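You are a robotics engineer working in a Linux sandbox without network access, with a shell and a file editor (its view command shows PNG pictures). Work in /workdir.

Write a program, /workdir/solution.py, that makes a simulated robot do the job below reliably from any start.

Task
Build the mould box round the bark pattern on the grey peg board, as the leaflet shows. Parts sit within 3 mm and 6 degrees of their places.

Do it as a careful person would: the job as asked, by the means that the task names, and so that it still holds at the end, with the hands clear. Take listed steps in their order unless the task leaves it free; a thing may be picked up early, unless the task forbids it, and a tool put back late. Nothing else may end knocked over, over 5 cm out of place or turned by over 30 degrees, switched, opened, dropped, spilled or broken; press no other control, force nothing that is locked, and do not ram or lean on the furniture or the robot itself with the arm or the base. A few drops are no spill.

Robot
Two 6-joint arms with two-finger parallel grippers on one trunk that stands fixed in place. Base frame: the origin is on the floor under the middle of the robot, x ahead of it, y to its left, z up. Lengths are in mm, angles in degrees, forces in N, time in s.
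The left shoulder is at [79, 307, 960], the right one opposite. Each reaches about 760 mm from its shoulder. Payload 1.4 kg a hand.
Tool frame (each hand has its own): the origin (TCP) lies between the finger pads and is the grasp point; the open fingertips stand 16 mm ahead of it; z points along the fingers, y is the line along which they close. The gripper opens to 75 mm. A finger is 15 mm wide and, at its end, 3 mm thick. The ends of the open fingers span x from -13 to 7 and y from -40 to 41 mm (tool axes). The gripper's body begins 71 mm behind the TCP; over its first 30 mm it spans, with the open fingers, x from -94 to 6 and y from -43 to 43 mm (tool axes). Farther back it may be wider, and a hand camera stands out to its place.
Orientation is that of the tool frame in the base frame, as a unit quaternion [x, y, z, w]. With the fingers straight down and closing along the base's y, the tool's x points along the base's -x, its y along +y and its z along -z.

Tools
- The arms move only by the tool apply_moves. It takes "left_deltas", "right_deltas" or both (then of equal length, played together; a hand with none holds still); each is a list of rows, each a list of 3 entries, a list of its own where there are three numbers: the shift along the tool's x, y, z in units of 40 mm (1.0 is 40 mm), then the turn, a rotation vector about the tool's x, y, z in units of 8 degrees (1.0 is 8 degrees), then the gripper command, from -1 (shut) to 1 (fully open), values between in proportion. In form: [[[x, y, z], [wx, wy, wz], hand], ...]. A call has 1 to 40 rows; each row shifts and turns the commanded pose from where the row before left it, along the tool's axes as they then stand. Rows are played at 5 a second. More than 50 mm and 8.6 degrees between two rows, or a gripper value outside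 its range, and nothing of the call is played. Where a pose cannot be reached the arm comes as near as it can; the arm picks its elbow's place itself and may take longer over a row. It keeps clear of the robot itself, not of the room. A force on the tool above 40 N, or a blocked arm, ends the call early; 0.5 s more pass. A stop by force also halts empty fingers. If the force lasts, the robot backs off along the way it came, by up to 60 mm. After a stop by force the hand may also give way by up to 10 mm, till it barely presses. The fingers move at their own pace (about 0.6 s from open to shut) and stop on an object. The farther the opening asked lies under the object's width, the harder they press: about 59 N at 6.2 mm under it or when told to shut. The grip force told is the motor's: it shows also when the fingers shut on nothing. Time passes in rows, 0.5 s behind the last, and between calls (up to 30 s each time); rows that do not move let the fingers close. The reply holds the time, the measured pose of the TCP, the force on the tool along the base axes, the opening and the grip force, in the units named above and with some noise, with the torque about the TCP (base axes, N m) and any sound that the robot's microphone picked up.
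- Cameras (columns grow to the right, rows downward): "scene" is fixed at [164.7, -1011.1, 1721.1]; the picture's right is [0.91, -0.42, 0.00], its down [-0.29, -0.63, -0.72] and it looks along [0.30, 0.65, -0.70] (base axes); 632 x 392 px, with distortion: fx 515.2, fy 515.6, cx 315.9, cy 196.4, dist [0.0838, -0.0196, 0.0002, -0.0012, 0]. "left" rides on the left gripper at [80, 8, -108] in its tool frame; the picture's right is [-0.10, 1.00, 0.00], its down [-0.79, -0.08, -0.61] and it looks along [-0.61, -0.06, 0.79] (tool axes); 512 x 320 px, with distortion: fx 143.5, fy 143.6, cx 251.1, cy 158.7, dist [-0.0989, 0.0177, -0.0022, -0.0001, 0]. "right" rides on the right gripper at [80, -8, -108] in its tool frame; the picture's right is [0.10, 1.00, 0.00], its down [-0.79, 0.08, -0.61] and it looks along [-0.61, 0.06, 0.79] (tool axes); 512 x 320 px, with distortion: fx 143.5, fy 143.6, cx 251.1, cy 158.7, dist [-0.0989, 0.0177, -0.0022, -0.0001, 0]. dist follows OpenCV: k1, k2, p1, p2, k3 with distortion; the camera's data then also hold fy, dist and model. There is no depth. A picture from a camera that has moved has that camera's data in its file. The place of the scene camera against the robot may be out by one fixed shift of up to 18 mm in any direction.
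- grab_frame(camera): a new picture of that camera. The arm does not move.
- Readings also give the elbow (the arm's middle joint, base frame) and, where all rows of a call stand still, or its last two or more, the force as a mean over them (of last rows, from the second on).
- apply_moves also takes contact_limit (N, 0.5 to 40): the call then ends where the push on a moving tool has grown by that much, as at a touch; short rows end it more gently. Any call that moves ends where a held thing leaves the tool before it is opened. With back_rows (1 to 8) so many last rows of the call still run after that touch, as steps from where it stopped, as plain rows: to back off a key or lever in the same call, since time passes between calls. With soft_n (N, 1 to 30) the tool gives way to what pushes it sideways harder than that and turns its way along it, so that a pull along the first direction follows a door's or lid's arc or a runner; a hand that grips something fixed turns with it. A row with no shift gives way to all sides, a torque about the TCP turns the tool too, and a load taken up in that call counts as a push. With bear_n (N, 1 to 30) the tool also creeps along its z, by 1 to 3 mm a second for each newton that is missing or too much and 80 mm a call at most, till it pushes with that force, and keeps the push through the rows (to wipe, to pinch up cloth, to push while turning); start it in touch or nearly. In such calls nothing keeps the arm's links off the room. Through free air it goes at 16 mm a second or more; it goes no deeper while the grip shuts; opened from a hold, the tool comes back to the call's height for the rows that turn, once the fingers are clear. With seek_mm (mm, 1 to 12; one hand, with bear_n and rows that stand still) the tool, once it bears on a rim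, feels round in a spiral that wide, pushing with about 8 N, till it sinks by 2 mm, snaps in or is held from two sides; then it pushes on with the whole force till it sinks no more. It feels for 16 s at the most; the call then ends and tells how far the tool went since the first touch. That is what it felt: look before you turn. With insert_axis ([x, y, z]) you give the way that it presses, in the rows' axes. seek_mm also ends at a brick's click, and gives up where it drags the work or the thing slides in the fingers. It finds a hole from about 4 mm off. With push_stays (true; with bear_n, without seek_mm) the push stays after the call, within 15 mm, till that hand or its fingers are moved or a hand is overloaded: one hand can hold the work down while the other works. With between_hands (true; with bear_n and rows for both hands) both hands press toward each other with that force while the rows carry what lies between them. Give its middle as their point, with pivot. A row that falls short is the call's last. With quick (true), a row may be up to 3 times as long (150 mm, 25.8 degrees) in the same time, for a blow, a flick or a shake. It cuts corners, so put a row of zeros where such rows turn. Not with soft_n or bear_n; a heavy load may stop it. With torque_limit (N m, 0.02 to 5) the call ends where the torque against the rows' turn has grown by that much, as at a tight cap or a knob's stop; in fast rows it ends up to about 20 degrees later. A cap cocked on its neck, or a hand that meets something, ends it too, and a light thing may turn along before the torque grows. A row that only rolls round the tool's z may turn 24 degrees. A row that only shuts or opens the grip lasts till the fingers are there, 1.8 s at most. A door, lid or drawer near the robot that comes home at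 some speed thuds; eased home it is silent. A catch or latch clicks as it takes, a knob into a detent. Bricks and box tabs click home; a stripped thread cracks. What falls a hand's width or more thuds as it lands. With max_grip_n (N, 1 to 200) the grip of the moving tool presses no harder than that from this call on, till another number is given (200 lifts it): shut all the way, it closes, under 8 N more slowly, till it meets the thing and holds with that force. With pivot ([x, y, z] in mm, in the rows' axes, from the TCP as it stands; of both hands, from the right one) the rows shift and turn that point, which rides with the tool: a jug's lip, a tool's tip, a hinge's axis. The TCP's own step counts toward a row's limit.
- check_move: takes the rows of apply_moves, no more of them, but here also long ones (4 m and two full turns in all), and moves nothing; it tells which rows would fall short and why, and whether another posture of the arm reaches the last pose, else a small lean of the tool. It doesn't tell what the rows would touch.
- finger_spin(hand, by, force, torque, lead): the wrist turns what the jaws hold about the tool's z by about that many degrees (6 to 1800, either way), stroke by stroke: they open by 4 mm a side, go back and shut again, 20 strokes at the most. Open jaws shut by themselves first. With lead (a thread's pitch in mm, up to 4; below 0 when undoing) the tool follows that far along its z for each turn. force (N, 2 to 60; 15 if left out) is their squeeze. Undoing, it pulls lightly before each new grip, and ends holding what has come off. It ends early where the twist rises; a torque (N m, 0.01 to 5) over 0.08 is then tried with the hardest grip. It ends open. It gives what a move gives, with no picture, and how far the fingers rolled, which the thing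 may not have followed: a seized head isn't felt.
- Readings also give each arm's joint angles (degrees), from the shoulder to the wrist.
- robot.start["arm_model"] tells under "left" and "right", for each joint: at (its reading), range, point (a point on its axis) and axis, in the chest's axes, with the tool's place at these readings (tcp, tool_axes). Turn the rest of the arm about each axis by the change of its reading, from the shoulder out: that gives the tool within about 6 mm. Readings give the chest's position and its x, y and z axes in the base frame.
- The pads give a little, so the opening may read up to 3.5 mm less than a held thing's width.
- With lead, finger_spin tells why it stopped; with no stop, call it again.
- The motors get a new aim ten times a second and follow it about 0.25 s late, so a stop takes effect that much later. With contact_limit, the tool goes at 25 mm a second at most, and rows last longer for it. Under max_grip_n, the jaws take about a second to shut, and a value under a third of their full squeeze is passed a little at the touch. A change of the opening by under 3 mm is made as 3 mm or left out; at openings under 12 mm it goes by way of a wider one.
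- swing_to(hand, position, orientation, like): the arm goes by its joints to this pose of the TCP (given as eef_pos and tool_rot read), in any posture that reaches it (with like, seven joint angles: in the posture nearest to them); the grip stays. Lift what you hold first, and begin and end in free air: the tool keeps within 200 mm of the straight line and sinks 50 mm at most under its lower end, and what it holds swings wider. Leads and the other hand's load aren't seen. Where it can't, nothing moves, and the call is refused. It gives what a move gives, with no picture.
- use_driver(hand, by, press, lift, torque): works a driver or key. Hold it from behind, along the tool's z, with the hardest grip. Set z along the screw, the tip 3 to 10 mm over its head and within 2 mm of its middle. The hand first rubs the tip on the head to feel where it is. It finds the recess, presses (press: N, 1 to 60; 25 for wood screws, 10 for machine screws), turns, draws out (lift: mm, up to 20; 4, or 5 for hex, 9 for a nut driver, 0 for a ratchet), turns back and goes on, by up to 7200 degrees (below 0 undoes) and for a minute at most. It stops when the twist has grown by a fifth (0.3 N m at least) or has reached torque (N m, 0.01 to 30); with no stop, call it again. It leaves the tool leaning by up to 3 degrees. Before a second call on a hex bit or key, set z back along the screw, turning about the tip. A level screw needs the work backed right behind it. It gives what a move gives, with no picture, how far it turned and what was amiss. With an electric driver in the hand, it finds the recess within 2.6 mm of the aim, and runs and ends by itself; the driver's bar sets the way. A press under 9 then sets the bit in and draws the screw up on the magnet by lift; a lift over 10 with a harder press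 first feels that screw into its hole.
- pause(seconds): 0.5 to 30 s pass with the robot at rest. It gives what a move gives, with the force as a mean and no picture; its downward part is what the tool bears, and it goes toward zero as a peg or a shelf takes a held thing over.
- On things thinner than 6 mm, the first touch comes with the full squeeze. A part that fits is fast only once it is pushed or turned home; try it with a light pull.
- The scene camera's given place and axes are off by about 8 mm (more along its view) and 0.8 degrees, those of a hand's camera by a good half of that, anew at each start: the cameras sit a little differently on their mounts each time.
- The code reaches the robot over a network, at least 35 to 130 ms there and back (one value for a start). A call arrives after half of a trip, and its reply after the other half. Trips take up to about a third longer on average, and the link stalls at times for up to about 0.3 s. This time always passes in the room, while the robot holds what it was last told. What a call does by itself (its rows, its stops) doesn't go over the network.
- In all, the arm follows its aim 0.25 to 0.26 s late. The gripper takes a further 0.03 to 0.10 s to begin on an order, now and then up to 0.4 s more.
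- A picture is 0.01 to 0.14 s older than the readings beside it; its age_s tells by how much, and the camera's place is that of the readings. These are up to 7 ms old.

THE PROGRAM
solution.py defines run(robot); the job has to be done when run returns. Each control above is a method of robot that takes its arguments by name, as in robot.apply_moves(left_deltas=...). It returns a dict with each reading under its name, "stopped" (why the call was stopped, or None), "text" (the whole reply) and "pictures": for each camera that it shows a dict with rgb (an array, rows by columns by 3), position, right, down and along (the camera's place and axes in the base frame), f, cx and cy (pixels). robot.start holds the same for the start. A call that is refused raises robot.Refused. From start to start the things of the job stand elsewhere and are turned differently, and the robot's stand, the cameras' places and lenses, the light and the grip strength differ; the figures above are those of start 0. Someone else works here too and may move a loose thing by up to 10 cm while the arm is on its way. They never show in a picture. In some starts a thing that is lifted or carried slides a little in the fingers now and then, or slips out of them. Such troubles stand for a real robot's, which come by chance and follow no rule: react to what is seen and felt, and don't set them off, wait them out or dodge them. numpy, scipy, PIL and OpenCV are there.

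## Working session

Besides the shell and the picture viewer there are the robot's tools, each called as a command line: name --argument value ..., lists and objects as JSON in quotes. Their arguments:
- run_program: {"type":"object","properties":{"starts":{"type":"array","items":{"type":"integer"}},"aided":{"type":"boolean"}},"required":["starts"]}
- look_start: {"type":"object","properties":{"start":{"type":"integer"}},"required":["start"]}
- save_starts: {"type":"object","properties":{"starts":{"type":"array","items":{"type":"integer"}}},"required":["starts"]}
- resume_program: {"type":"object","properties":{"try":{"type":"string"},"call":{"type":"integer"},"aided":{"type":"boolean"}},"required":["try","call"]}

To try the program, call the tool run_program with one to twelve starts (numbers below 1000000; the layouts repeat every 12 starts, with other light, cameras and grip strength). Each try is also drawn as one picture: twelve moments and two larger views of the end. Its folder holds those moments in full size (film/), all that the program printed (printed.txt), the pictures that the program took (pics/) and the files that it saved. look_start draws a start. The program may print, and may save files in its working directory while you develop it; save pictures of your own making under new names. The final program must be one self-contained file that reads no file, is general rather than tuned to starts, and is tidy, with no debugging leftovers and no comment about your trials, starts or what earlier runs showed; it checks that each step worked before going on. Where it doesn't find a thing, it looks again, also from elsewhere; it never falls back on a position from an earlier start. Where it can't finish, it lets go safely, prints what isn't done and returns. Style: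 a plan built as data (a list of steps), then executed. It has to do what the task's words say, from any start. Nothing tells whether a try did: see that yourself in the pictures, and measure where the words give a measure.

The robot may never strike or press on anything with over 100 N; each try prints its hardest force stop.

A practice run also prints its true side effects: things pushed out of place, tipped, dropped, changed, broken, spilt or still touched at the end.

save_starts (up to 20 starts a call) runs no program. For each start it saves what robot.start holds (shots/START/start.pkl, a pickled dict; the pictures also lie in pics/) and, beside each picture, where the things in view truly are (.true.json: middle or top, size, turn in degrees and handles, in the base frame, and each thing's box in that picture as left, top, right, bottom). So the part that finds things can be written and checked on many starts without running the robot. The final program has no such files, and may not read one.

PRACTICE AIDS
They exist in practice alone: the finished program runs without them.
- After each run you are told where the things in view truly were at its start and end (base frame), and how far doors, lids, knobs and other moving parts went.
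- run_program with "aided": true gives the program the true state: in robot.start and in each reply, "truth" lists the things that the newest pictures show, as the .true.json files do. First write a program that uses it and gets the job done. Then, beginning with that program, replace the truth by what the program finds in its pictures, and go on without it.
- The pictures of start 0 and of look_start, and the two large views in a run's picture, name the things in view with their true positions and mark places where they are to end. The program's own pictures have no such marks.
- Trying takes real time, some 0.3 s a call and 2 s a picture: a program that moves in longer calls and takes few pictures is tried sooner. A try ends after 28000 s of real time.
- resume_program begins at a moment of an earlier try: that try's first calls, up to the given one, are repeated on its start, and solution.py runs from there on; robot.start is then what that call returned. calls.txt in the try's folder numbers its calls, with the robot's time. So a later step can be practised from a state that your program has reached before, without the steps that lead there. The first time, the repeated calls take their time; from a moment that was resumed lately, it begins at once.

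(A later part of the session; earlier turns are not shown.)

```bash
cd /workdir && awk '/PICK post12 right \[ 721/{f=1} f' runs/034_start156/debug.txt | grep -v cands | cut -c1-220 | head -50; cat src/h_finding.py
```

```text
[431 691s] PICK post12 right [ 721.2 -129.2  753.5] yaw 148 tilt 90 pitch 44>44 tcp [-32.5 -10.4  39. ] cost 10.8 -> [ 661.2 -129.2  753.5] yaw 128 tilt 90 stage
[438 717s]   pic 97 r post12:0.46   
[441 720s]   pic 98 r post12:0.42   
[445 725s]   settled [-0.8  0.1  1.2] rot [-0.2 -0.3  0. ] STRAINED
[446 733s]   SLID [ 673.2 -129.1  753.5] yaw 132 tilt 90 [([440.0, -239.0, 795.0], 6.0, 0), ([707.0, -161.0, 755.0], -19.0, 90), ([524.0, -89.0, 795.0], -174.0, 0), ([424.0, -101.0, 795.0], -84.0, 0)]
[451 738s]   pic 99 r board0:0.79   
[455 744s]   pic 100 r board0:0.82   
[459 749s]   pic 101 r board0:0.81   
[463 769s]   pic 102 r board0:0.74   
[467 774s]   pic 103 r board0:0.62   
[471 781s]   pic 104 r board0:0.76   
[475 785s]   pic 105 r board0:0.82   
[479 790s]   pic 106 r board0:0.67   
[483 795s]   pic 107 r board0:0.78   
[487 799s]   pic 108 r board0:0.80   
[491 804s]   pic 109 r board0:0.61   
[497 813s]   pic 110 l board0:0.80   
[501 817s]   pic 111 l board0:0.82   
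[505 824s]   pic 112 l board0:0.82   
[509 828s]   pic 113 l board0:0.81   
[513 832s]   pic 114 l   
[517 837s]   pic 115 l board0:0.83   
[517 837s] ADOPT post12 [ 810.  -190.5  753.6] yaw 16 tilt 79
[517 837s]       truth {'centre': [709.0, -160.0, 755.0], 'yaw': -18.0, 'tilt': 90} est centre [ 800.9 -159.4  759.9]
[517 837s] PRINT Stopping: no hand has a way to go on.
[519 865s] PRINT Not done: set the four posts on their pegs; slide the notched walls into the grooves; slide the long walls into the grooves; lay the bridge in the notches; put the sprue pin in the red hole; put the vent
[519 865s] END real 1548 116 pics
# -------------------------------------------------------------------- finding things

CELL = 2.5
MAP = level_grid(np.arange(190, 840, CELL), np.arange(-640, 440, CELL), 0)
FIRST_SPREAD = np.diag(np.square([8, 8, 10, 3, 3, 3]))
SEARCH_SPREAD = np.diag(np.square([3, 3, 0.7, 0.4, 0.4, 4]))
FALLEN_SPREAD = np.diag(np.square([5, 5, 4, 6, 6, 6]))
LEANING_SPREAD = np.diag(np.square([7, 7, 3, 8, 8, 10]))
VIEW_SPREAD = np.diag(np.square([0.8, 0.8, 0.8, 0.5, 0.5, 0.5]))


def outline_matches(layers, length, width):
    """Where a rectangle suits the colour and edge layers of a map: scores and poses, the best first."""
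    reach = int((np.hypot(length, width) / 2 + 12) / CELL)
    grid = np.stack(np.meshgrid(*[np.arange(-reach, reach + 1) * CELL] * 2), -1)
    yaws, scores = np.arange(0, 90 if length == width else 180, 4 if length > 60 else 10), []
    for yaw in yaws:
        beyond = abs(grid @ rz(yaw)[:2, :2]) - [length / 2, width / 2]
        outside = beyond.max(-1)
        inside, ring, rim = (m / m.sum() for m in (outside < 0, abs(outside - 7) < 3, np.exp(-(outside / 2) ** 2)))
        rim *= np.sign(beyond[..., 0] - beyond[..., 1])
        kernels = inside - ring / 2, 2 * rim * np.cos(2 * yaw * DEG), 2 * rim * np.sin(2 * yaw * DEG)
        scores.append(sum(cv2.filter2D(layer, -1, kernel.astype(np.float32), borderType=cv2.BORDER_CONSTANT)
                          for layer, kernel in zip(layers, kernels)))
    best, yaw = np.max(scores, 0), yaws[np.argmax(scores, 0)]
    peaks = np.argwhere((best == cv2.dilate(best, np.ones((13, 13)))) & (best > 0.2))
    return sorted(((best[i, j], pose(MAP[i, j], rz(yaw[i, j]))) for i, j in peaks), key=lambda match: -match[0])


@dataclass
class Candidate:
    """A pose for a lost thing, and how well its outline and its edges suit the views."""
    score: float
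    merit: float
    pose: np.ndarray

    @property
    def rank(self):
        return min(self.score, 1.2) + 2 * self.merit


class Finder:
    """Finds things anywhere on the table by the colour and outline of their upper face, then by all their edges."""

    def __init__(self, eyes):
        self.eyes, self.world = eyes, eyes.world

    def closeness(self, view, points, mask=None):
        """The pixels of points in a view, and how much the view is worth for them."""
        camera = self.world.pose(view)
        local = apply(inv(camera), points)
        uv, seen = view.shows(local, mask)
        away = norm(local)
        steep = np.clip((camera[2, 3] - points[..., 2]) / away - 0.3, 0, 1)
        return uv, seen * steep * (250 / away) ** 2

    def unhidden(self, view, thing, height):
        """The pixels in which no other known thing hides a level plane."""
        mask, camera = view.free.astype(np.uint8), self.world.pose(view)
        for place, boxes in self.world.blockers(view, [thing]):
            for limits in boxes:
                corners = apply(camera @ place, list(product(*limits.T)))
                local = apply(inv(camera), np.maximum(corners, [-np.inf, -np.inf, height]))
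                if corners[:, 2].max() > height - 3 and local[:, 2].min() > 20:
                    cv2.fillConvexPoly(mask, cv2.convexHull(np.rint(view.project(local)).astype(np.int32)), 0)
        return mask > 0

    def overhead(self, views, thing, height):
        """The views laid onto a level plane: how the colour matches, and the edges' doubled directions."""
        layers, total = 0, 0.08
        for view in views:
            uv, worth = self.closeness(view, MAP + height * UP, self.unhidden(view, thing, height))
            colour = sample(view.colour, uv)
            down, across = np.gradient(blur(colour, 0.7), axis=(0, 1))
            size = np.sqrt((across ** 2 + down ** 2).sum(-1))
            edge = ((across + 1j * down) ** 2).sum(-1) / (size * (size + 0.05) + 1e-9)
            layers = layers + worth * np.array([LOOKS[thing.kind].match(colour), edge.real, edge.imag])
            total = total + worth
        return (layers / total).astype(np.float32)

    def calibrate(self, views, board):
        """Finds the board in each of an arm's views alone, however wrong its model still is, and learns from it."""
        world, (*size, height) = self.world, rests(board.kind)[0][0]
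        matches = [(score, view, inv(world.pose(view)) @ raised(T, world.table)) for view in views
                   for score, T in outline_matches(self.overhead([view], board, world.table + height), *size)[:1]]
        locked = False
        for score, view, guess in sorted(matches, key=lambda match: -match[0]):
            if (world.relative(board, view)[0].T @ guess)[0, 0] < 0:
                guess = guess @ pose(turn=rz(180))
            fit = score > 0.85 and fit_pose(Sight(view, []), board.shape, guess, FIRST_SPREAD)
            if fit and fit.support > SURE_FIT:
                world.begin(view)
                if (board.lost or not world.absorb(board, view, fit)) and not locked:
                    T = world.pose(view) @ fit.pose
                    world.put(board, pose([*T[:2, 3], world.table], rz(heading(T[:3, 0]))), on_table(60, 20))
                    board.lost = not world.absorb(board, view, fit)
                locked = not board.lost
        return locked

    def try_poses(self, views, thing, poses, spread):
        """Fits a thing about poses that fill the same room, in the best views; gives the best merit and its pose."""
        world, (group, shape) = self.world, self.world.assembly(thing)
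        worth = [self.closeness(view, apply(poses[0], shape.corners))[1].mean() for view in views]
        views = [views[k] for k in np.argsort(worth)[:-5:-1] if worth[k] > 0.02]
        sights = [Sight(view, world.blockers(view, group)) for view in views]
        frames = [inv(world.pose(view)) for view in views]

        def rated(T):
            fits = [refine_pose(sight, shape, frame @ T, frame @ T, VIEW_SPREAD)
                    for sight, frame in zip(sights, frames)]
            counts = np.sqrt([len(fit.points) for fit in fits if fit])
            return counts @ [fit.support for fit in fits if fit] / (counts.sum() + 2) + 0.015 * upright(T), T

        def searched(T, scale):
            within = scale ** 2 * seen_from(pose(-T[:3, :3] @ shape.middle, T[:3, :3]), spread)
            return T @ search_pose(sights, shape, [frame @ T for frame in frames], within, np.random.default_rng(0))[0]

        move = searched(poses[0], 1) @ inv(poses[0])
        first = sorted((rated(move @ T) for T in poses), key=lambda item: -item[0])[:4]
        return max((rated(searched(T, 0.4)) for _, T in first), key=lambda item: item[0])

    def taken(self, thing, T):
        """Whether another thing is known to be where this one would be."""
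        core = apply(T, (thing.shape.skin + thing.shape.middle) / 2)
        return any(np.mean(distance(core, self.world.pose(other), other.shape.boxes) < 2) > 0.35
                   for other in self.world.things if other.stands)

    def on_the_table(self, thing, T):
        """Whether the table or other things are all round a pose, as they are not round a picture on the leaflet."""
        ring = np.c_[circle(thing.shape.diagonal + 10, *apply(T, thing.shape.middle)[:2]),
                     np.full(16, self.world.table)]
        known = [distance(ring + 8 * UP, self.world.pose(other), other.shape.boxes) < 8
                 for other in self.world.things if other.stands]
        return np.any(known + [self.eyes.bare(ring)], 0).mean() > 0.4

    def candidates(self, views, thing, size, poses, lift, spread, most):
        """Fits a thing wherever its upper face seems to show, when it rests in one of the poses on a level plane."""
        floor, former, found = self.world.table + lift, self.world.pose(thing), []
        for score, T in outline_matches(self.overhead(views, thing, floor + size[2]), *size[:2]):
            T = raised(T, floor) @ pose(turn=rz(180 * (T[:3, 0] @ former[:3, 0] < 0)))
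            if score > 0.5 and len(found) < most and not self.taken(thing, T @ poses[0]):
                found.append(Candidate(score, *self.try_poses(views, thing, T @ poses, spread)))
        return found

    def leaning(self, views, thing, level):
        """Fits a thing that leans on something, about a candidate that has it level."""
        shape, found = thing.shape, []
        foot = level.pose @ inv(shape.resting(side_up(level.pose))[0])
        middle = pose(apply(level.pose, shape.middle), rz(heading(foot[:3, 0])))
        for axis, angle in product((rx, ry), (-48, -24, 24, 48)):
            T = middle @ pose(turn=axis(angle)) @ inv(middle) @ level.pose
            T = raised(T, self.world.table - apply(T, shape.skin)[:, 2].min())
            found.append(self.try_poses(views, thing, T @ twins(thing.kind), LEANING_SPREAD))
        return [Candidate(min(level.score, 1.2) - 0.06, merit, T) for merit, T in found]

    def find(self, views, kind, hints, last_look):
        """Places the lost things of a kind that the views show: at a hint, as they usually stand, or else fallen.

        A poor match for a thing that may have fallen anywhere counts only at the last look.
        """
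        lost = [thing for thing in self.world.of_kind(kind) if thing.lost]
        if not lost:
            return
        fallen, least = bool(hints) or last_look, 2.0 if hints and not last_look else 1.65
        thing, (size, poses), most = lost[0], rests(kind)[0], len(lost) + 3
        found = [Candidate(0.9, *self.try_poses(views, thing, T @ twins(kind), SEARCH_SPREAD))
                 for T in hints if not self.taken(thing, T)]
        standing = list(filter(upright, poses))
        found += self.candidates(views, thing, size, standing, LOOKS[kind].holder, SEARCH_SPREAD, most)

        def unclear():
            return fallen and kind in PARTS and sum(candidate.merit > CLEAR_FIT for candidate in found) < len(lost)

        for (size, poses), lift in product(rests(kind), (0, BOARD_TOP)) if unclear() else ():
            found += self.candidates(views, thing, size, poses, lift, FALLEN_SPREAD, most - 1)
        for level in sorted(found, key=lambda candidate: -candidate.rank)[:3]:
            found += self.leaning(views, thing, level) if unclear() else []
        for candidate in sorted(found, key=lambda candidate: -candidate.rank):
            if lost and candidate.merit > 0.38 and candidate.rank > least and not self.taken(thing, candidate.pose):
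                if not fallen or self.on_the_table(thing, candidate.pose):
                    self.adopt(views, lost.pop(0), candidate.pose)

    def adopt(self, views, thing, T):
        """Puts a thing at a pose, level and on the table if it nearly is, and refines that in all the views."""
        world, shape = self.world, thing.shape
        if "pin" in thing.kind and thing.kind in PARTS:
            T = T @ pose(turn=rz(heading(T[2, :3])))
        rest, spread = shape.resting(side_up(T))[0], [2, 2, 3, 3, 3, 3]
        if angle_between(rest[2, :3], T[2, :3]) < 4 + shape.slope * (not upright(T)):
            foot = T @ inv(rest)
            lift = foot[2, 3] - world.table
            on_top = lift > 4 + 4 * (thing.kind not in PARTS) or upright(T) and LOOKS[thing.kind].holder
            T = pose(foot[:3, 3] - lift * UP * (not on_top), rz(heading(foot[:3, 0]))) @ rest
            spread = [2, 2, 3, 1, 1, 2] if on_top else [2, 2, 0.4, 0.3, 0.3, 2]
        world.put(thing, T, seen_from(pose(-T[:3, :3] @ shape.middle, T[:3, :3]), np.diag(np.square(spread))))
        thing.votes = np.zeros(len(twins(thing.kind)))
        self.refine(views, thing)

    def refine(self, views, thing):
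        for view in views:
            self.world.begin(view)
            self.eyes.track([view], thing)
        thing.misses = 0
```

```bash
cd /workdir && export OMP_NUM_THREADS=1 OPENBLAS_NUM_THREADS=1 && cat show.py | head -40; python3 show.py runs/034_start156 97 98 99 100 101 105 2>&1 | tail -3; sed -n '440,450p' runs/034_start156/calls.txt | cut -c1-400
```

```text
"""show.py RUN i[:kind[:n]] ... : pictures of a run with the logged fits"""
from dev import *
def load(run):
    d=sorted(glob.glob(f'/workdir/runs/{run}*'),key=len)[0]
    P=pickle.load(open(d+'/pics.pkl','rb'))
    for e in P:
        if e['pic']['rgb'].ndim<3: e['pic']['rgb']=cv2.imdecode(e['pic']['rgb'],1)
    return P
def mkview(e):
    a=FakeArm(e['h']);a.joints,a.lag,a.opening,a.load=e['joints'],e['lag'],e['opening'],None
    return View(e['pic'],a)
def zoom(e,c,w,size=480,dots=True,gam=.8,model=False):
    k=size/w;M=np.array([[k,0,size/2-k*c[0]],[0,k,size/2-k*c[1]]]);im=cv2.warpAffine(e['pic']['rgb'][...,::-1].astype(np.float32),M,(size,size),flags=cv2.INTER_CUBIC)
    im=np.ascontiguousarray((255*np.clip(im/max(np.percentile(im,99.5),1),0,1)**gam).astype(np.uint8))
    if dots:
        for f in e.get('fits',[]):
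            for u,ok in zip(f[4].astype(float),f[5]): cv2.circle(im,tuple(int(round(a)) for a in M@[*u,1]),1 if k>3 else 0,(0,255,0) if ok else (255,0,255),-1)
    return im
def full(e,k=1.25):
    im=cv2.resize(e['pic']['rgb'][...,::-1],None,fx=k,fy=k,interpolation=cv2.INTER_CUBIC).astype(np.float32)
    im=np.ascontiguousarray((255*np.clip(im/max(np.percentile(im,99.5),1),0,1)**.8).astype(np.uint8))
    for f in e.get('fits',[]):
        for u,ok in zip(f[4].astype(float),f[5]): cv2.circle(im,tuple(int(round(a)) for a in (u+.5)*k-.5),0,(0,255,0) if ok else (255,0,255),-1)
    return im
if __name__=='__main__':
    P=load(sys.argv[1]);ims=[]
    for a in sys.argv[2:]:
        a=a.split(':');e=P[int(a[0])]
        if len(a)==1: ims.append(lab(full(e),a[0]));continue
        if a[1][0].isdigit():
            x,y,w=map(float,a[1].split(','));ims+=[lab(zoom(e,(x,y),w,420,d),a[0]) for d in ((0,1) if len(a)==2 else (int(a[2]),))];continue
        fs=[f for f in e['fits'] if f[0].startswith(a[1])];fs.sort(key=lambda f:-f[3]);f=fs[int(a[2]) if len(a)>2 else 0];uv=f[4].astype(float)
        ims+=[lab(zoom(e,(uv.min(0)+uv.max(0))/2,(uv.max(0)-uv.min(0)).max()+24,420,d),'%s %.2f'%(a[0],f[1])) for d in (0,1)]
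    mont(ims,2 if max(i.shape[1] for i in ims)>500 else 4 if len(ims)>3 else len(ims))
    d=sorted(glob.glob(f'/workdir/runs/{run}*'),key=len)[0]
      ~~~~~~~~~~~~~~~~~~~~~~~~~~~~~~~~~~~~~~~~~~~~~~~~~~^^^
IndexError: list index out of range
440 720.2 s pause
441 720.3 s grab_frame
442 722.1 s apply_moves
443 723.1 s apply_moves
444 724.1 s apply_moves
445 725.1 s apply_moves
446 733.6 s apply_moves
447 734.8 s apply_moves
448 737.1 s apply_moves
449 737.9 s swing_to
450 738.9 s pause
```

```bash
cd /workdir && cat src/e_arm.py; grep -l SLID runs/03*/debug.txt runs/02*/debug.txt | grep -v 024_start64
```

```text
# ------------------------------------------------------------------------------ arms

FULL_OPENING = 75.0
# The hand's corners, its camera and the wrist, the room they need, and the front and top of the robot's trunk.
BULGES = np.array([[-94, -48, -71], [-94, 48, -71], [6, -48, -71], [6, 48, -71], [80, 0, -108], [-44, 0, -166]], float)
BULGE_ROOM, TRUNK_FRONT, TRUNK_TOP = np.array([15, 15, 15, 15, 32, 45]), 168, 854


def grip_for(opening):
    return float(np.clip(2 * opening / FULL_OPENING - 1, -1, 1))


class Arm:
    """Moves the true tool, making up for the arm's errors and for the friction in its joints."""

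    def __init__(self, robot, world, hand):
        self.robot, self.world, self.hand = robot, world, hand
        self.play, self.grip, self.load = np.array([PLAY, PLAY]), 1.0, None
        self.adrift, self.setbacks = False, []
        self.read(robot.start)
        self.command = self.joints

    def read(self, reply):
        hand, mirror = self.hand, -SIDE[self.hand]
        self.angles = a = list(reply[hand + "_joint angles"])
        direct = np.array([mirror * a[0], a[1], a[3], a[4], mirror * (a[5] - 90), mirror * a[6]])
        tool = pose(reply[hand + "_eef_pos"], Rotation.from_quat(reply[hand + "_tool_rot"]).as_matrix())
        self.joints = direct + np.clip((inverse(hand, tool)[0] - direct) / 2, -0.05, 0.05)
        self.opening = reply[hand + "_gripper_width"]

    @property
    def lag(self):
        return self.command - self.joints

    @property
    def strained(self):
        """Whether something holds the arm back."""
        return (abs(self.lag) - PLAY).max() > 2

    @property
    def true_joints(self):
        return self.joints + self.world.joint_errors(self.hand, self.joints, self.lag)[0]

    @property
    def tool(self):
        return self.tool_at(self.true_joints)

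    def tool_at(self, joints):
        return self.world.true_frames(self.hand, joints)[2]

    def solve(self, tools):
        return inverse(self.hand, inv(self.world.base(self.hand)) @ tools, self.world.loss(self.hand))

    def joints_for(self, tools):
        return self.solve(tools)[0]

    def margin(self, tools):
        """How far poses lie inside the arm's range, in mm of reach or degrees of a joint."""
        q, spare = self.solve(tools)
        offsets = self.world.offsets(self.hand)
        room = np.minimum(q - JOINT_LOW - np.maximum(offsets, 0), JOINT_HIGH + np.minimum(offsets, 0) - q)
        bulges = tools[..., :3, :3] @ BULGES.T + tools[..., :3, 3:]
        clear = np.maximum(bulges[..., 0, :] - TRUNK_FRONT, bulges[..., 2, :] - TRUNK_TOP) - BULGE_ROOM
        return np.minimum(np.minimum(spare, clear.min(-1)), np.delete(room, 2, -1).min(-1))

    def setbacks_near(self, tools):
        """How often something went wrong with the tool about in these poses."""
        return sum((norm(tools[..., :3, 3] - T[:3, 3]) < 60) & ((tools[..., :3, :3] * T[:3, :3]).sum((-1, -2)) > 2.95)
                   for T in self.setbacks)

    def eased(self, T):
        """T, or the pose nearest to it that the arm reaches by leaning the tool outward."""
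        across = np.cross(unit((T[:3, 3] - shoulder(self.hand)) * [1, 1, 0]), UP)
        for lean in range(0, 40, 2):
            tilted = pose(T[:3, 3], Rotation.from_rotvec(across * lean * DEG).as_matrix() @ T[:3, :3])
            if self.margin(tilted) > 3:
                return tilted
        raise Failure(f"the {self.hand} arm cannot get there")

    def send(self, commands, rest=0):
        """Plays commanded joint angles as rows, and then some rows that stand still."""
        rows, last, before = [], self.command, forward(self.hand, self.command)
        for command in commands:
            command = np.clip(command, JOINT_LOW - 2, JOINT_HIGH + 2)
            step = untwist(inv(before) @ forward(self.hand, command))
            count = int(max(norm(step[:3]) / 45, norm(step[3:]) / 8)) + 1
            for q in np.linspace(last, command, count + 1)[1:]:
                after = forward(self.hand, q)
                step, before = untwist(inv(before) @ after), after
                rows.append((q, [list(step[:3] / 40), list(step[3:] / 8), self.grip]))
            last = command
        rows += [(last, [[0, 0, 0], [0, 0, 0], self.grip])] * rest
        for first in range(0, len(rows), 40):
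            batch = rows[first:first + 40]
            try:
                reply = self.robot.apply_moves(**{self.hand + "_deltas": [row for _, row in batch]})
            except self.robot.Refused as refusal:
                raise Failure(f"a move of the {self.hand} arm was refused") from refusal
            self.read(reply)
            self.command = batch[-1][0]
            if reply["stopped"] or "out of reach" in reply["text"]:
                self.command, self.adrift = self.joints, True
                self.setbacks.append(self.tool)
                raise Failure(f"the {self.hand} arm {reply['stopped'] or 'fell short'}")

    def follow(self, path, learn=True, rest=0):
        """Takes the true joints along a path; a joint that turns back first crosses its play."""
        start, now, lag, commands = self.joints, self.true_joints, self.lag, []
        for goal in path:
            way = np.sign(goal - now) * (abs(goal - now) > 0.05)
            play = np.where(way > 0, self.play[1], self.play[0])
            lag = np.where(way != 0, way * np.maximum(way * lag, 0.9 * play), lag)
            now = np.where(way != 0, goal, now)
            commands.append(now - self.world.joint_errors(self.hand, now, lag)[0] + lag)
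        self.send(commands, rest)
        turned = (self.joints - start) * np.sign(self.lag) > 0.08
        for j in np.nonzero(turned & learn)[0]:
            side = int(self.lag[j] > 0)
            self.play[side, j] += 0.6 * (np.clip(abs(self.lag[j]), 0.3 * PLAY[j], 2.2 * PLAY[j]) - self.play[side, j])

    def line(self, goal, step=20.0, learn=True):
        """Moves the tool in a straight line."""
        start = self.tool
        change = untwist(inv(start) @ goal)
        count = int(max(norm(change[:3]) / step, norm(change[3:]) / 5)) + 1
        path = np.array([between(start, goal, k / count) for k in range(1, count + 1)])
        if self.margin(goal) < 0:
            raise Failure(f"the {self.hand} arm cannot reach that far")
        self.follow(self.joints_for(path), learn)

    def settle(self, goal, point=(0, 0, 0), within=0.45, upward=0.25):
        """Trims the joints until a point of the tool stands over its place; last with the wrist alone."""
        for attempt in range(12):
            points, axes, tool, _ = self.world.true_frames(self.hand, self.true_joints)
            place = apply(tool, point)
            miss = np.r_[apply(goal, point) - place, untwist(pose(turn=goal[:3, :3] @ tool[:3, :3].T))[3:]]
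            weights = np.array([1, 1, upward, 0.7, 0.7, 1.2])
            allowed = within + 0.06 * attempt
            if self.strained and norm(miss[:3]) > 6:
                self.setbacks.append(goal)
                raise Failure(f"the {self.hand} arm is held back")
            if norm(miss[:2]) < allowed and norm((miss * weights)[2:]) < 0.45 + allowed or self.strained:
                return
            J = np.c_[np.cross(axes, place - points) * DEG, axes].T * weights[:, None]
            for used in ([3, 4, 5], [0, 3, 4, 5], [1, 3, 4, 5], [0, 1, 3, 4, 5], list(range(6))):
                change = np.zeros(6)
                change[used] = np.linalg.lstsq(J[:, used], miss * weights, rcond=None)[0]
                if norm(J @ change - miss * weights) < 0.3 + 0.05 * attempt:
                    break
            self.follow([self.true_joints + change], rest=1)

    def swing(self, goal, lowest=lambda tool: np.inf):
        """Moves by the joints, lifted wherever lowest(tool), the room under the hand, is negative."""
        start, end = self.true_joints, self.joints_for(goal)
        count = int(max(norm(goal[:3, 3] - self.tool[:3, 3]) / 36, abs(end - start).max() / 7)) + 1
        path = np.linspace(start, end, count + 1)[1:]
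        for q in path[:-1]:
            tool = self.tool_at(q)
            lifted = raised(tool, max(0, -lowest(tool)))
            if self.margin(lifted) > 0:
                q[:] = self.joints_for(lifted)
        self.follow(path, learn=False)
        self.anchor()

    def anchor(self):
        """Gives the command anew as an absolute pose, since rows only add to it."""
        T = forward(self.hand, self.command)
        try:
            self.read(self.robot.swing_to(hand=self.hand, position=list(T[:3, 3]), like=self.angles,
                                          orientation=list(Rotation.from_matrix(T[:3, :3]).as_quat())))
            self.adrift = False
        except self.robot.Refused:
            pass

    def relax(self):
        """Takes the strain out of the joints."""
        self.send([self.joints])

    def open_to(self, opening):
        self.grip = grip_for(opening)
        self.send([], rest=3)


runs/031_start138/debug.txt
runs/032_start150/debug.txt
runs/034_start156/debug.txt
runs/034_start162/debug.txt
runs/024_start66/debug.txt
runs/026_start78/debug.txt
runs/027_start84/debug.txt
runs/027_start90/debug.txt
runs/028_start102/debug.txt
runs/028_start96/debug.txt
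runs/028_start98/debug.txt
runs/029_start114/debug.txt
```

```bash
cd /workdir && export OMP_NUM_THREADS=1 OPENBLAS_NUM_THREADS=1 && python3 show.py 034_start156 97 98 99 100 101 105 2>&1 | tail -3; for f in $(grep -l SLID runs/03*/debug.txt runs/02*/debug.txt | grep -v 024_start64); do echo "== $f"; grep -E "SLID" -B6 -A40 $f | grep -E "PICK|SLID|ADOPT|truth|settled" | cut -c1-200 | awk '/SLID/{s=1} {if(!s){b=$0; if($0~/PICK/)p=$0} else {if(s==1){print p; print b; s=2; n=0} if(n++<3)print}}' | cut -c1-170; done
```

```text
== runs/031_start138/debug.txt
[99 147s] PICK pattern6 left [537.  352.1 739.3] yaw -7 tilt 0 pitch 5>5 tcp [-1.5  0.  35.8] cost 5.5 -> [421.1 321.  739.3] yaw -7 tilt 0 stage
[107 159s]   settled [ 0.  -0.2  1. ] rot [-0.1  0.2 -0. ] 
[108 168s]   SLID [444.4 327.2 739.2] yaw -7 tilt 0 [([538.0, 347.0, 749.0], -8.0, 0)]
[121 184s] ADOPT pattern6 [447.2 325.9 738.8] yaw -9 tilt 0
[121 184s]       truth {'centre': [448.0, 322.0, 749.0], 'yaw': -10.0, 'tilt': 0} est centre [447.1 325.9 745.5]
== runs/032_start150/debug.txt
[96 138s] PICK pattern6 left [537.7 351.  739.9] yaw -7 tilt 0 pitch 5>5 tcp [-1.5  0.  35.8] cost 5.7 -> [450.7 327.7 739.9] yaw 13 tilt 0 stage
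[109 154s]   settled [-0.  -0.8  1.8] rot [ 0.4 -0.3  0.1] 
[110 163s]   SLID [468.2 332.3 739.9] yaw 9 tilt 0 [([538.0, 347.0, 749.0], -8.0, 0)]
[123 179s] ADOPT pattern6 [488.  335.2 739.6] yaw -2 tilt 0
[123 179s]       truth {'centre': [488.0, 332.0, 749.0], 'yaw': -2.0, 'tilt': 0} est centre [488.  335.2 746.3]
== runs/034_start156/debug.txt
[431 691s] PICK post12 right [ 721.2 -129.2  753.5] yaw 148 tilt 90 pitch 44>44 tcp [-32.5 -10.4  39. ] cost 10.8 -> [ 661.2 -129.2  753.5] yaw 128 tilt 90 stage
[445 725s]   settled [-0.8  0.1  1.2] rot [-0.2 -0.3  0. ] STRAINED
[446 733s]   SLID [ 673.2 -129.1  753.5] yaw 132 tilt 90 [([440.0, -239.0, 795.0], 6.0, 0), ([707.0, -161.0, 755.0], -19.0, 90), ([524.0, -89.0, 795.0], -174.0, 0), ([424
[517 837s] ADOPT post12 [ 810.  -190.5  753.6] yaw 16 tilt 79
[517 837s]       truth {'centre': [709.0, -160.0, 755.0], 'yaw': -18.0, 'tilt': 90} est centre [ 800.9 -159.4  759.9]
== runs/034_start162/debug.txt
[97 143s] PICK pattern6 left [537.3 351.4 739.5] yaw -7 tilt 0 pitch 5>5 tcp [-1.5  0.  35.8] cost 5.3 -> [421.4 320.4 739.5] yaw -7 tilt 0 stage
[108 158s]   settled [-0.6 -0.2 -0.8] rot [-0.2  0.1 -0.1] 
[109 166s]   SLID [444.7 326.6 739.5] yaw -7 tilt 0 [([538.0, 347.0, 749.0], -8.0, 0)]
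[122 182s] ADOPT pattern6 [451.2 326.  739.2] yaw -11 tilt 0
[122 182s]       truth {'centre': [451.0, 322.0, 749.0], 'yaw': -11.0, 'tilt': 0} est centre [451.2 326.  745.9]
== runs/024_start66/debug.txt
[170 223s] PICK pattern6 left [537.7 351.4 739.7] yaw -7 tilt 0 pitch 10>10 tcp [-3.   0.  35.7] cost 5.7 -> [450.7 328.1 739.7] yaw 13 tilt 0 stage
[181 243s]   settled [-0.2 -0.2  0.9] rot [ 0.1 -0.1  0.1] 
[182 251s]   SLID [468.2 332.8 739.8] yaw 9 tilt 0 [([538.0, 347.0, 749.0], -8.0, 0)]
[195 268s] ADOPT pattern6 [491.8 335.2 739.3] yaw -7 tilt 0
[195 268s]       truth {'centre': [491.0, 331.0, 749.0], 'yaw': -7.0, 'tilt': 0} est centre [491.8 335.1 746. ]
== runs/026_start78/debug.txt
[174 229s] PICK pattern6 left [537.3 350.3 740.3] yaw -7 tilt 0 pitch 10>10 tcp [-3.   0.  35.6] cost 5.3 -> [450.4 327.  740.3] yaw 13 tilt 0 stage
[189 251s]   settled [-0.2 -0.2 -0.1] rot [-0.   0.2 -0.1] 
[190 260s]   SLID [467.8 331.6 740.2] yaw 9 tilt 0 [([538.0, 347.0, 749.0], -8.0, 0)]
[203 277s] ADOPT pattern6 [486.8 335.2 740. ] yaw -7 tilt 0
[203 277s]       truth {'centre': [487.0, 332.0, 749.0], 'yaw': -7.0, 'tilt': 0} est centre [486.8 335.2 746.7]
[174 229s] PICK pattern6 left [537.3 350.3 740.3] yaw -7 tilt 0 pitch 10>10 tcp [-3.   0.  35.6] cost 5.3 -> [450.4 327.  740.3] yaw 13 tilt 0 stage
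[189 251s]   settled [-0.2 -0.2 -0.1] rot [-0.   0.2 -0.1] 
[264 369s]   SLID [568.4 341.  739.1] yaw -4 tilt 0 [([545.0, 344.0, 749.0], -4.0, 0)]
[277 386s] ADOPT pattern6 [570.4 343.9 739.2] yaw -3 tilt 0
[277 386s]       truth {'centre': [571.0, 341.0, 749.0], 'yaw': -3.0, 'tilt': 0} est centre [570.4 343.9 745.9]
[174 229s] PICK pattern6 left [537.3 350.3 740.3] yaw -7 tilt 0 pitch 10>10 tcp [-3.   0.  35.6] cost 5.3 -> [450.4 327.  740.3] yaw 13 tilt 0 stage
[189 251s]   settled [-0.2 -0.2 -0.1] rot [-0.   0.2 -0.1] 
[287 409s]   SLID [593.8 337.7 739.3] yaw -3 tilt 0 [([571.0, 341.0, 749.0], -3.0, 0)]
[300 425s] ADOPT pattern6 [597.1 342.2 739.2] yaw -2 tilt 0
[300 425s]       truth {'centre': [597.0, 339.0, 749.0], 'yaw': -2.0, 'tilt': 0} est centre [597.1 342.2 745.9]
== runs/027_start84/debug.txt
[362 568s] PICK post10 right [645.4 -80.9 753.9] yaw 81 tilt 90 pitch 45>45 tcp [32.5 10.4 27. ] cost 9.0 -> [ 581.8 -144.5  753.9] yaw 81 tilt 90 stage
[373 603s]   settled [ 0.9 -0.1  1.4] rot [ 0.2 -0.2 -0.5] 
[374 611s]   SLID [ 594.4 -131.7  753.9] yaw 99 tilt 90 [([440.0, -239.0, 795.0], 7.0, 0), ([672.0, -93.0, 755.0], 81.0, 90), ([524.0, -90.0, 795.0], -174.0, 0), ([424.0,
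[387 629s] ADOPT post10 [ 627.  -118.6  754. ] yaw 168 tilt 90
[387 629s]       truth {'centre': [656.0, -112.0, 755.0], 'yaw': 82.0, 'tilt': 90} est centre [ 659.5 -112.9  754.1]
== runs/027_start90/debug.txt
[243 346s] PICK pattern6 left [537.8 350.4 741.8] yaw -7 tilt 0 pitch 10>10 tcp [-3.   0.  35.6] cost 5.4 -> [450.9 327.1 741.8] yaw 13 tilt 0 stage
[253 368s]   settled [-0.3 -0.2 -0.8] rot [ 0.  -0.3  0. ] 
[254 377s]   SLID [468.3 331.7 741.8] yaw 9 tilt 0 [([538.0, 347.0, 749.0], -8.0, 0)]
[267 394s] ADOPT pattern6 [492.  336.4 740.8] yaw -6 tilt 0
[267 394s]       truth {'centre': [492.0, 333.0, 749.0], 'yaw': -6.0, 'tilt': 0} est centre [492.  336.4 747.5]
== runs/028_start102/debug.txt
[101 144s] PICK pattern6 left [537.9 351.5 740.1] yaw -7 tilt 0 pitch 5>5 tcp [-1.5  0.  35.8] cost 5.8 -> [450.9 328.2 740.1] yaw 13 tilt 0 stage
[114 161s]   settled [-1.8 -0.2  0.2] rot [ 0.1  0.5 -0. ] STRAINED
[115 169s]   SLID [468.4 332.9 740. ] yaw 9 tilt 0 [([538.0, 347.0, 749.0], -8.0, 0)]
[128 186s] ADOPT pattern6 [499.8 336.9 739.2] yaw -5 tilt 0
[128 186s]       truth {'centre': [499.0, 332.0, 749.0], 'yaw': -5.0, 'tilt': 0} est centre [499.7 336.9 745.9]
== runs/028_start96/debug.txt
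[298 458s] PICK post11 right [ 694.2 -296.1  754.4] yaw 4 tilt 90 pitch 40>40 tcp [-10.9 -33.5  33. ] cost 9.0 -> [ 616.2 -341.1  754.4] yaw 24 tilt 90 stage
[310 488s]   settled [ 0.7 -0.2 -0.7] rot [ 0.1 -0.3  0. ] 
[311 496s]   SLID [ 631.6 -331.9  754.3] yaw 20 tilt 90 [([689.0, -265.0, 755.0], -176.0, 90), ([425.0, -100.0, 795.0], -83.0, 0), ([764.0, -420.0, 773.0], 170.0, 0), ([4
[324 513s] ADOPT post11 [ 617.3 -328.5  754.7] yaw 24 tilt 90
[324 513s]       truth {'centre': [603.0, -299.0, 755.0], 'yaw': -157.0, 'tilt': 90} est centre [ 604.1 -298.2  754.6]
[298 458s] PICK post11 right [ 694.2 -296.1  754.4] yaw 4 tilt 90 pitch 40>40 tcp [-10.9 -33.5  33. ] cost 9.0 -> [ 616.2 -341.1  754.4] yaw 24 tilt 90 stage
[310 488s]   settled [ 0.7 -0.2 -0.7] rot [ 0.1 -0.3  0. ] 
[754 1209s]   SLID [ 744.9 -188.6  743.8] yaw 43 tilt 82 [([741.0, -214.0, 749.0], -44.0, 82)]
[767 1227s] ADOPT sprue13 [ 741.5 -180.5  742.6] yaw 64 tilt 82
[767 1227s]       truth {'centre': [723.0, -214.0, 749.0], 'yaw': -22.0, 'tilt': 82} est centre [ 726.6 -210.6  747.6]
[298 458s] PICK post11 right [ 694.2 -296.1  754.4] yaw 4 tilt 90 pitch 40>40 tcp [-10.9 -33.5  33. ] cost 9.0 -> [ 616.2 -341.1  754.4] yaw 24 tilt 90 stage
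[310 488s]   settled [ 0.7 -0.2 -0.7] rot [ 0.1 -0.3  0. ] 
[781 1276s]   SLID [ 656.5 -265.3  742.6] yaw 48 tilt 81 [([723.0, -214.0, 749.0], -22.0, 82)]
[794 1293s] ADOPT pin block7 [ 441.5 -412.   739.4] yaw 115 tilt 0
[794 1293s]       truth {'centre': [441.0, -412.0, 758.0], 'yaw': -65.0, 'tilt': 0} est centre [ 441.5 -412.   757.4]
[298 458s] PICK post11 right [ 694.2 -296.1  754.4] yaw 4 tilt 90 pitch 40>40 tcp [-10.9 -33.5  33. ] cost 9.0 -> [ 616.2 -341.1  754.4] yaw 24 tilt 90 stage
[310 488s]   settled [ 0.7 -0.2 -0.7] rot [ 0.1 -0.3  0. ] 
[807 1342s]   SLID [ 569.9 -305.2  742.7] yaw 120 tilt 82 [([670.0, -251.0, 749.0], -155.0, 83)]
[820 1360s] ADOPT sprue13 [ 646.8 -233.7  742.7] yaw 121 tilt 82
[820 1360s]       truth {'centre': [662.0, -264.0, 749.0], 'yaw': -145.0, 'tilt': 83} est centre [ 664.1 -262.6  747.6]
[298 458s] PICK post11 right [ 694.2 -296.1  754.4] yaw 4 tilt 90 pitch 40>40 tcp [-10.9 -33.5  33. ] cost 9.0 -> [ 616.2 -341.1  754.4] yaw 24 tilt 90 stage
[310 488s]   settled [ 0.7 -0.2 -0.7] rot [ 0.1 -0.3  0. ] 
[830 1404s]   SLID [ 543.  -293.7  742.7] yaw 121 tilt 82 [([662.0, -264.0, 749.0], -145.0, 83)]
[843 1421s] ADOPT sprue13 [ 642.6 -235.4  742.8] yaw 112 tilt 82
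[843 1421s]       truth {'centre': [654.0, -269.0, 749.0], 'yaw': -36.0, 'tilt': 82} est centre [ 655.3 -266.5  747.7]
[298 458s] PICK post11 right [ 694.2 -296.1  754.4] yaw 4 tilt 90 pitch 40>40 tcp [-10.9 -33.5  33. ] cost 9.0 -> [ 616.2 -341.1  754.4] yaw 24 tilt 90 stage
[310 488s]   settled [ 0.7 -0.2 -0.7] rot [ 0.1 -0.3  0. ] 
[854 1468s]   SLID [ 574.9 -303.5  742.8] yaw 96 tilt 82 [([654.0, -269.0, 749.0], -36.0, 82)]
[867 1484s] ADOPT sprue13 [ 639.5 -247.6  742.7] yaw 118 tilt 82
[867 1484s]       truth {'centre': [653.0, -279.0, 749.0], 'yaw': 10.0, 'tilt': 82} est centre [ 655.2 -277.3  747.7]
[298 458s] PICK post11 right [ 694.2 -296.1  754.4] yaw 4 tilt 90 pitch 40>40 tcp [-10.9 -33.5  33. ] cost 9.0 -> [ 616.2 -341.1  754.4] yaw 24 tilt 90 stage
[310 488s]   settled [ 0.7 -0.2 -0.7] rot [ 0.1 -0.3  0. ] 
[879 1527s]   SLID [ 556.4 -295.7  742.7] yaw 118 tilt 82 [([653.0, -279.0, 749.0], 10.0, 82)]
[892 1543s] ADOPT sprue13 [ 630.  -252.2  742.8] yaw 107 tilt 82
[892 1543s]       truth {'centre': [639.0, -287.0, 749.0], 'yaw': 22.0, 'tilt': 83} est centre [ 639.9 -284.4  747.8]
[298 458s] PICK post11 right [ 694.2 -296.1  754.4] yaw 4 tilt 90 pitch 40>40 tcp [-10.9 -33.5  33. ] cost 9.0 -> [ 616.2 -341.1  754.4] yaw 24 tilt 90 stage
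[310 488s]   settled [ 0.7 -0.2 -0.7] rot [ 0.1 -0.3  0. ] 
[905 1599s]   SLID [ 562.3 -320.2  742.9] yaw 107 tilt 82 [([639.0, -287.0, 749.0], 22.0, 83)]
[918 1616s] ADOPT sprue13 [ 620.8 -256.9  742.8] yaw 110 tilt 82
[918 1616s]       truth {'centre': [631.0, -290.0, 749.0], 'yaw': 52.0, 'tilt': 83} est centre [ 632.1 -288.6  747.8]
[298 458s] PICK post11 right [ 694.2 -296.1  754.4] yaw 4 tilt 90 pitch 40>40 tcp [-10.9 -33.5  33. ] cost 9.0 -> [ 616.2 -341.1  754.4] yaw 24 tilt 90 stage
[310 488s]   settled [ 0.7 -0.2 -0.7] rot [ 0.1 -0.3  0. ] 
[930 1659s]   SLID [ 558.5 -292.9  742.8] yaw 110 tilt 82 [([631.0, -290.0, 749.0], 52.0, 83)]
[943 1675s] ADOPT sprue13 [ 611.  -263.3  742.9] yaw 103 tilt 82
[943 1675s]       truth {'centre': [617.0, -298.0, 749.0], 'yaw': -168.0, 'tilt': 83} est centre [ 618.6 -296.1  747.9]
[298 458s] PICK post11 right [ 694.2 -296.1  754.4] yaw 4 tilt 90 pitch 40>40 tcp [-10.9 -33.5  33. ] cost 9.0 -> [ 616.2 -341.1  754.4] yaw 24 tilt 90 stage
[310 488s]   settled [ 0.7 -0.2 -0.7] rot [ 0.1 -0.3  0. ] 
[954 1714s]   SLID [ 560.  -314.3  742.9] yaw 103 tilt 82 [([617.0, -298.0, 749.0], -168.0, 83)]
[967 1731s] ADOPT sprue13 [ 603.8 -275.5  742.8] yaw 109 tilt 82
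[967 1731s]       truth {'centre': [614.0, -309.0, 749.0], 'yaw': -159.0, 'tilt': 83} est centre [ 614.6 -307.3  747.8]
[298 458s] PICK post11 right [ 694.2 -296.1  754.4] yaw 4 tilt 90 pitch 40>40 tcp [-10.9 -33.5  33. ] cost 9.0 -> [ 616.2 -341.1  754.4] yaw 24 tilt 90 stage
[310 488s]   settled [ 0.7 -0.2 -0.7] rot [ 0.1 -0.3  0. ] 
[977 1766s]   SLID [ 562.3 -299.5  742.8] yaw 109 tilt 82 [([614.0, -309.0, 749.0], -159.0, 83)]
[990 1782s] ADOPT sprue13 [ 594.2 -281.7  742.9] yaw 103 tilt 82
[990 1782s]       truth {'centre': [600.0, -316.0, 749.0], 'yaw': -21.0, 'tilt': 83} est centre [ 601.8 -314.4  747.8]
[298 458s] PICK post11 right [ 694.2 -296.1  754.4] yaw 4 tilt 90 pitch 40>40 tcp [-10.9 -33.5  33. ] cost 9.0 -> [ 616.2 -341.1  754.4] yaw 24 tilt 90 stage
[310 488s]   settled [ 0.7 -0.2 -0.7] rot [ 0.1 -0.3  0. ] 
[1000 1825s]   SLID [ 546.4 -281.7  742.9] yaw 103 tilt 82 [([600.0, -316.0, 749.0], -21.0, 83)]
[1025 1859s] ADOPT sprue13 [ 586.9 -281.9  742.9] yaw 82 tilt 82
[1025 1859s]       truth {'centre': [581.0, -317.0, 749.0], 'yaw': 3.0, 'tilt': 83} est centre [ 582.3 -315.3  747.8]
== runs/028_start98/debug.txt
[359 548s] PICK post12 right [622.8 -59.6 753.9] yaw 173 tilt 90 pitch 40>40 tcp [ 9.5 33.5 27.5] cost 13.1 -> [ 622.8 -209.6  753.9] yaw 153 tilt 90 stage
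[368 569s]   settled [-0.   0.  -0.5] rot [ 0.1 -0.1 -0. ] 
[369 578s]   SLID [ 622.8 -179.6  753.9] yaw 157 tilt 90 [([429.0, -2.0, 795.0], 11.0, 0), ([549.0, 122.0, 795.0], -169.0, 0), ([567.0, 24.0, 795.0], 100.0, 0), ([621.0, 
[382 593s] ADOPT post12 [627.4 -68.5 754.4] yaw 144 tilt 90
[382 593s]       truth {'centre': [626.0, -36.0, 755.0], 'yaw': 173.0, 'tilt': 90} est centre [631.2 -35.7 754.4]
[359 548s] PICK post12 right [622.8 -59.6 753.9] yaw 173 tilt 90 pitch 40>40 tcp [ 9.5 33.5 27.5] cost 13.1 -> [ 622.8 -209.6  753.9] yaw 153 tilt 90 stage
[368 569s]   settled [-0.   0.  -0.5] rot [ 0.1 -0.1 -0. ] 
[402 664s]   SLID [ 503.3 -140.7  754.3] yaw 174 tilt 90 [([429.0, -2.0, 795.0], 11.0, 0), ([549.0, 122.0, 795.0], -169.0, 0), ([567.0, 24.0, 795.0], 100.0, 0), ([626.0, 
[417 685s] ADOPT post12 [411.2 -20.8 761.1] yaw 14 tilt 2
[417 685s]       truth {'centre': [405.0, -22.0, 795.0], 'yaw': 13.0, 'tilt': 0} est centre [409.9 -21.2 794.1]
[359 548s] PICK post12 right [622.8 -59.6 753.9] yaw 173 tilt 90 pitch 40>40 tcp [ 9.5 33.5 27.5] cost 13.1 -> [ 622.8 -209.6  753.9] yaw 153 tilt 90 stage
[368 569s]   settled [-0.   0.  -0.5] rot [ 0.1 -0.1 -0. ] 
[918 1360s]   SLID [ 533.1 -143.6  754.5] yaw -105 tilt 90 [([386.0, 77.0, 795.0], -77.0, 0), ([523.0, 103.0, 795.0], -170.0, 0), ([543.0, 5.0, 795.0], 101.0, 0), ([578.0
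[931 1376s] ADOPT post9 [568.2 -45.7 754.6] yaw -120 tilt 90
[931 1376s]       truth {'centre': [555.0, -77.0, 755.0], 'yaw': 166.0, 'tilt': 90} est centre [560.5 -77.8 754.5]
== runs/029_start114/debug.txt
[102 153s] PICK pattern6 left [538.3 351.8 738.9] yaw -7 tilt 0 pitch 5>5 tcp [-1.5  0.  35.8] cost 5.8 -> [451.4 328.5 738.9] yaw 13 tilt 0 stage
[116 170s]   settled [-0.7 -0.7  1.3] rot [0.1 0.3 0.1] STRAINED
[117 179s]   SLID [468.8 333.1 738.9] yaw 9 tilt 0 [([538.0, 347.0, 749.0], -8.0, 0)]
[130 196s] ADOPT pattern6 [477.5 335.7 738. ] yaw -9 tilt 0
[130 196s]       truth {'centre': [477.0, 331.0, 749.0], 'yaw': -9.0, 'tilt': 0} est centre [477.5 335.7 744.7]
```

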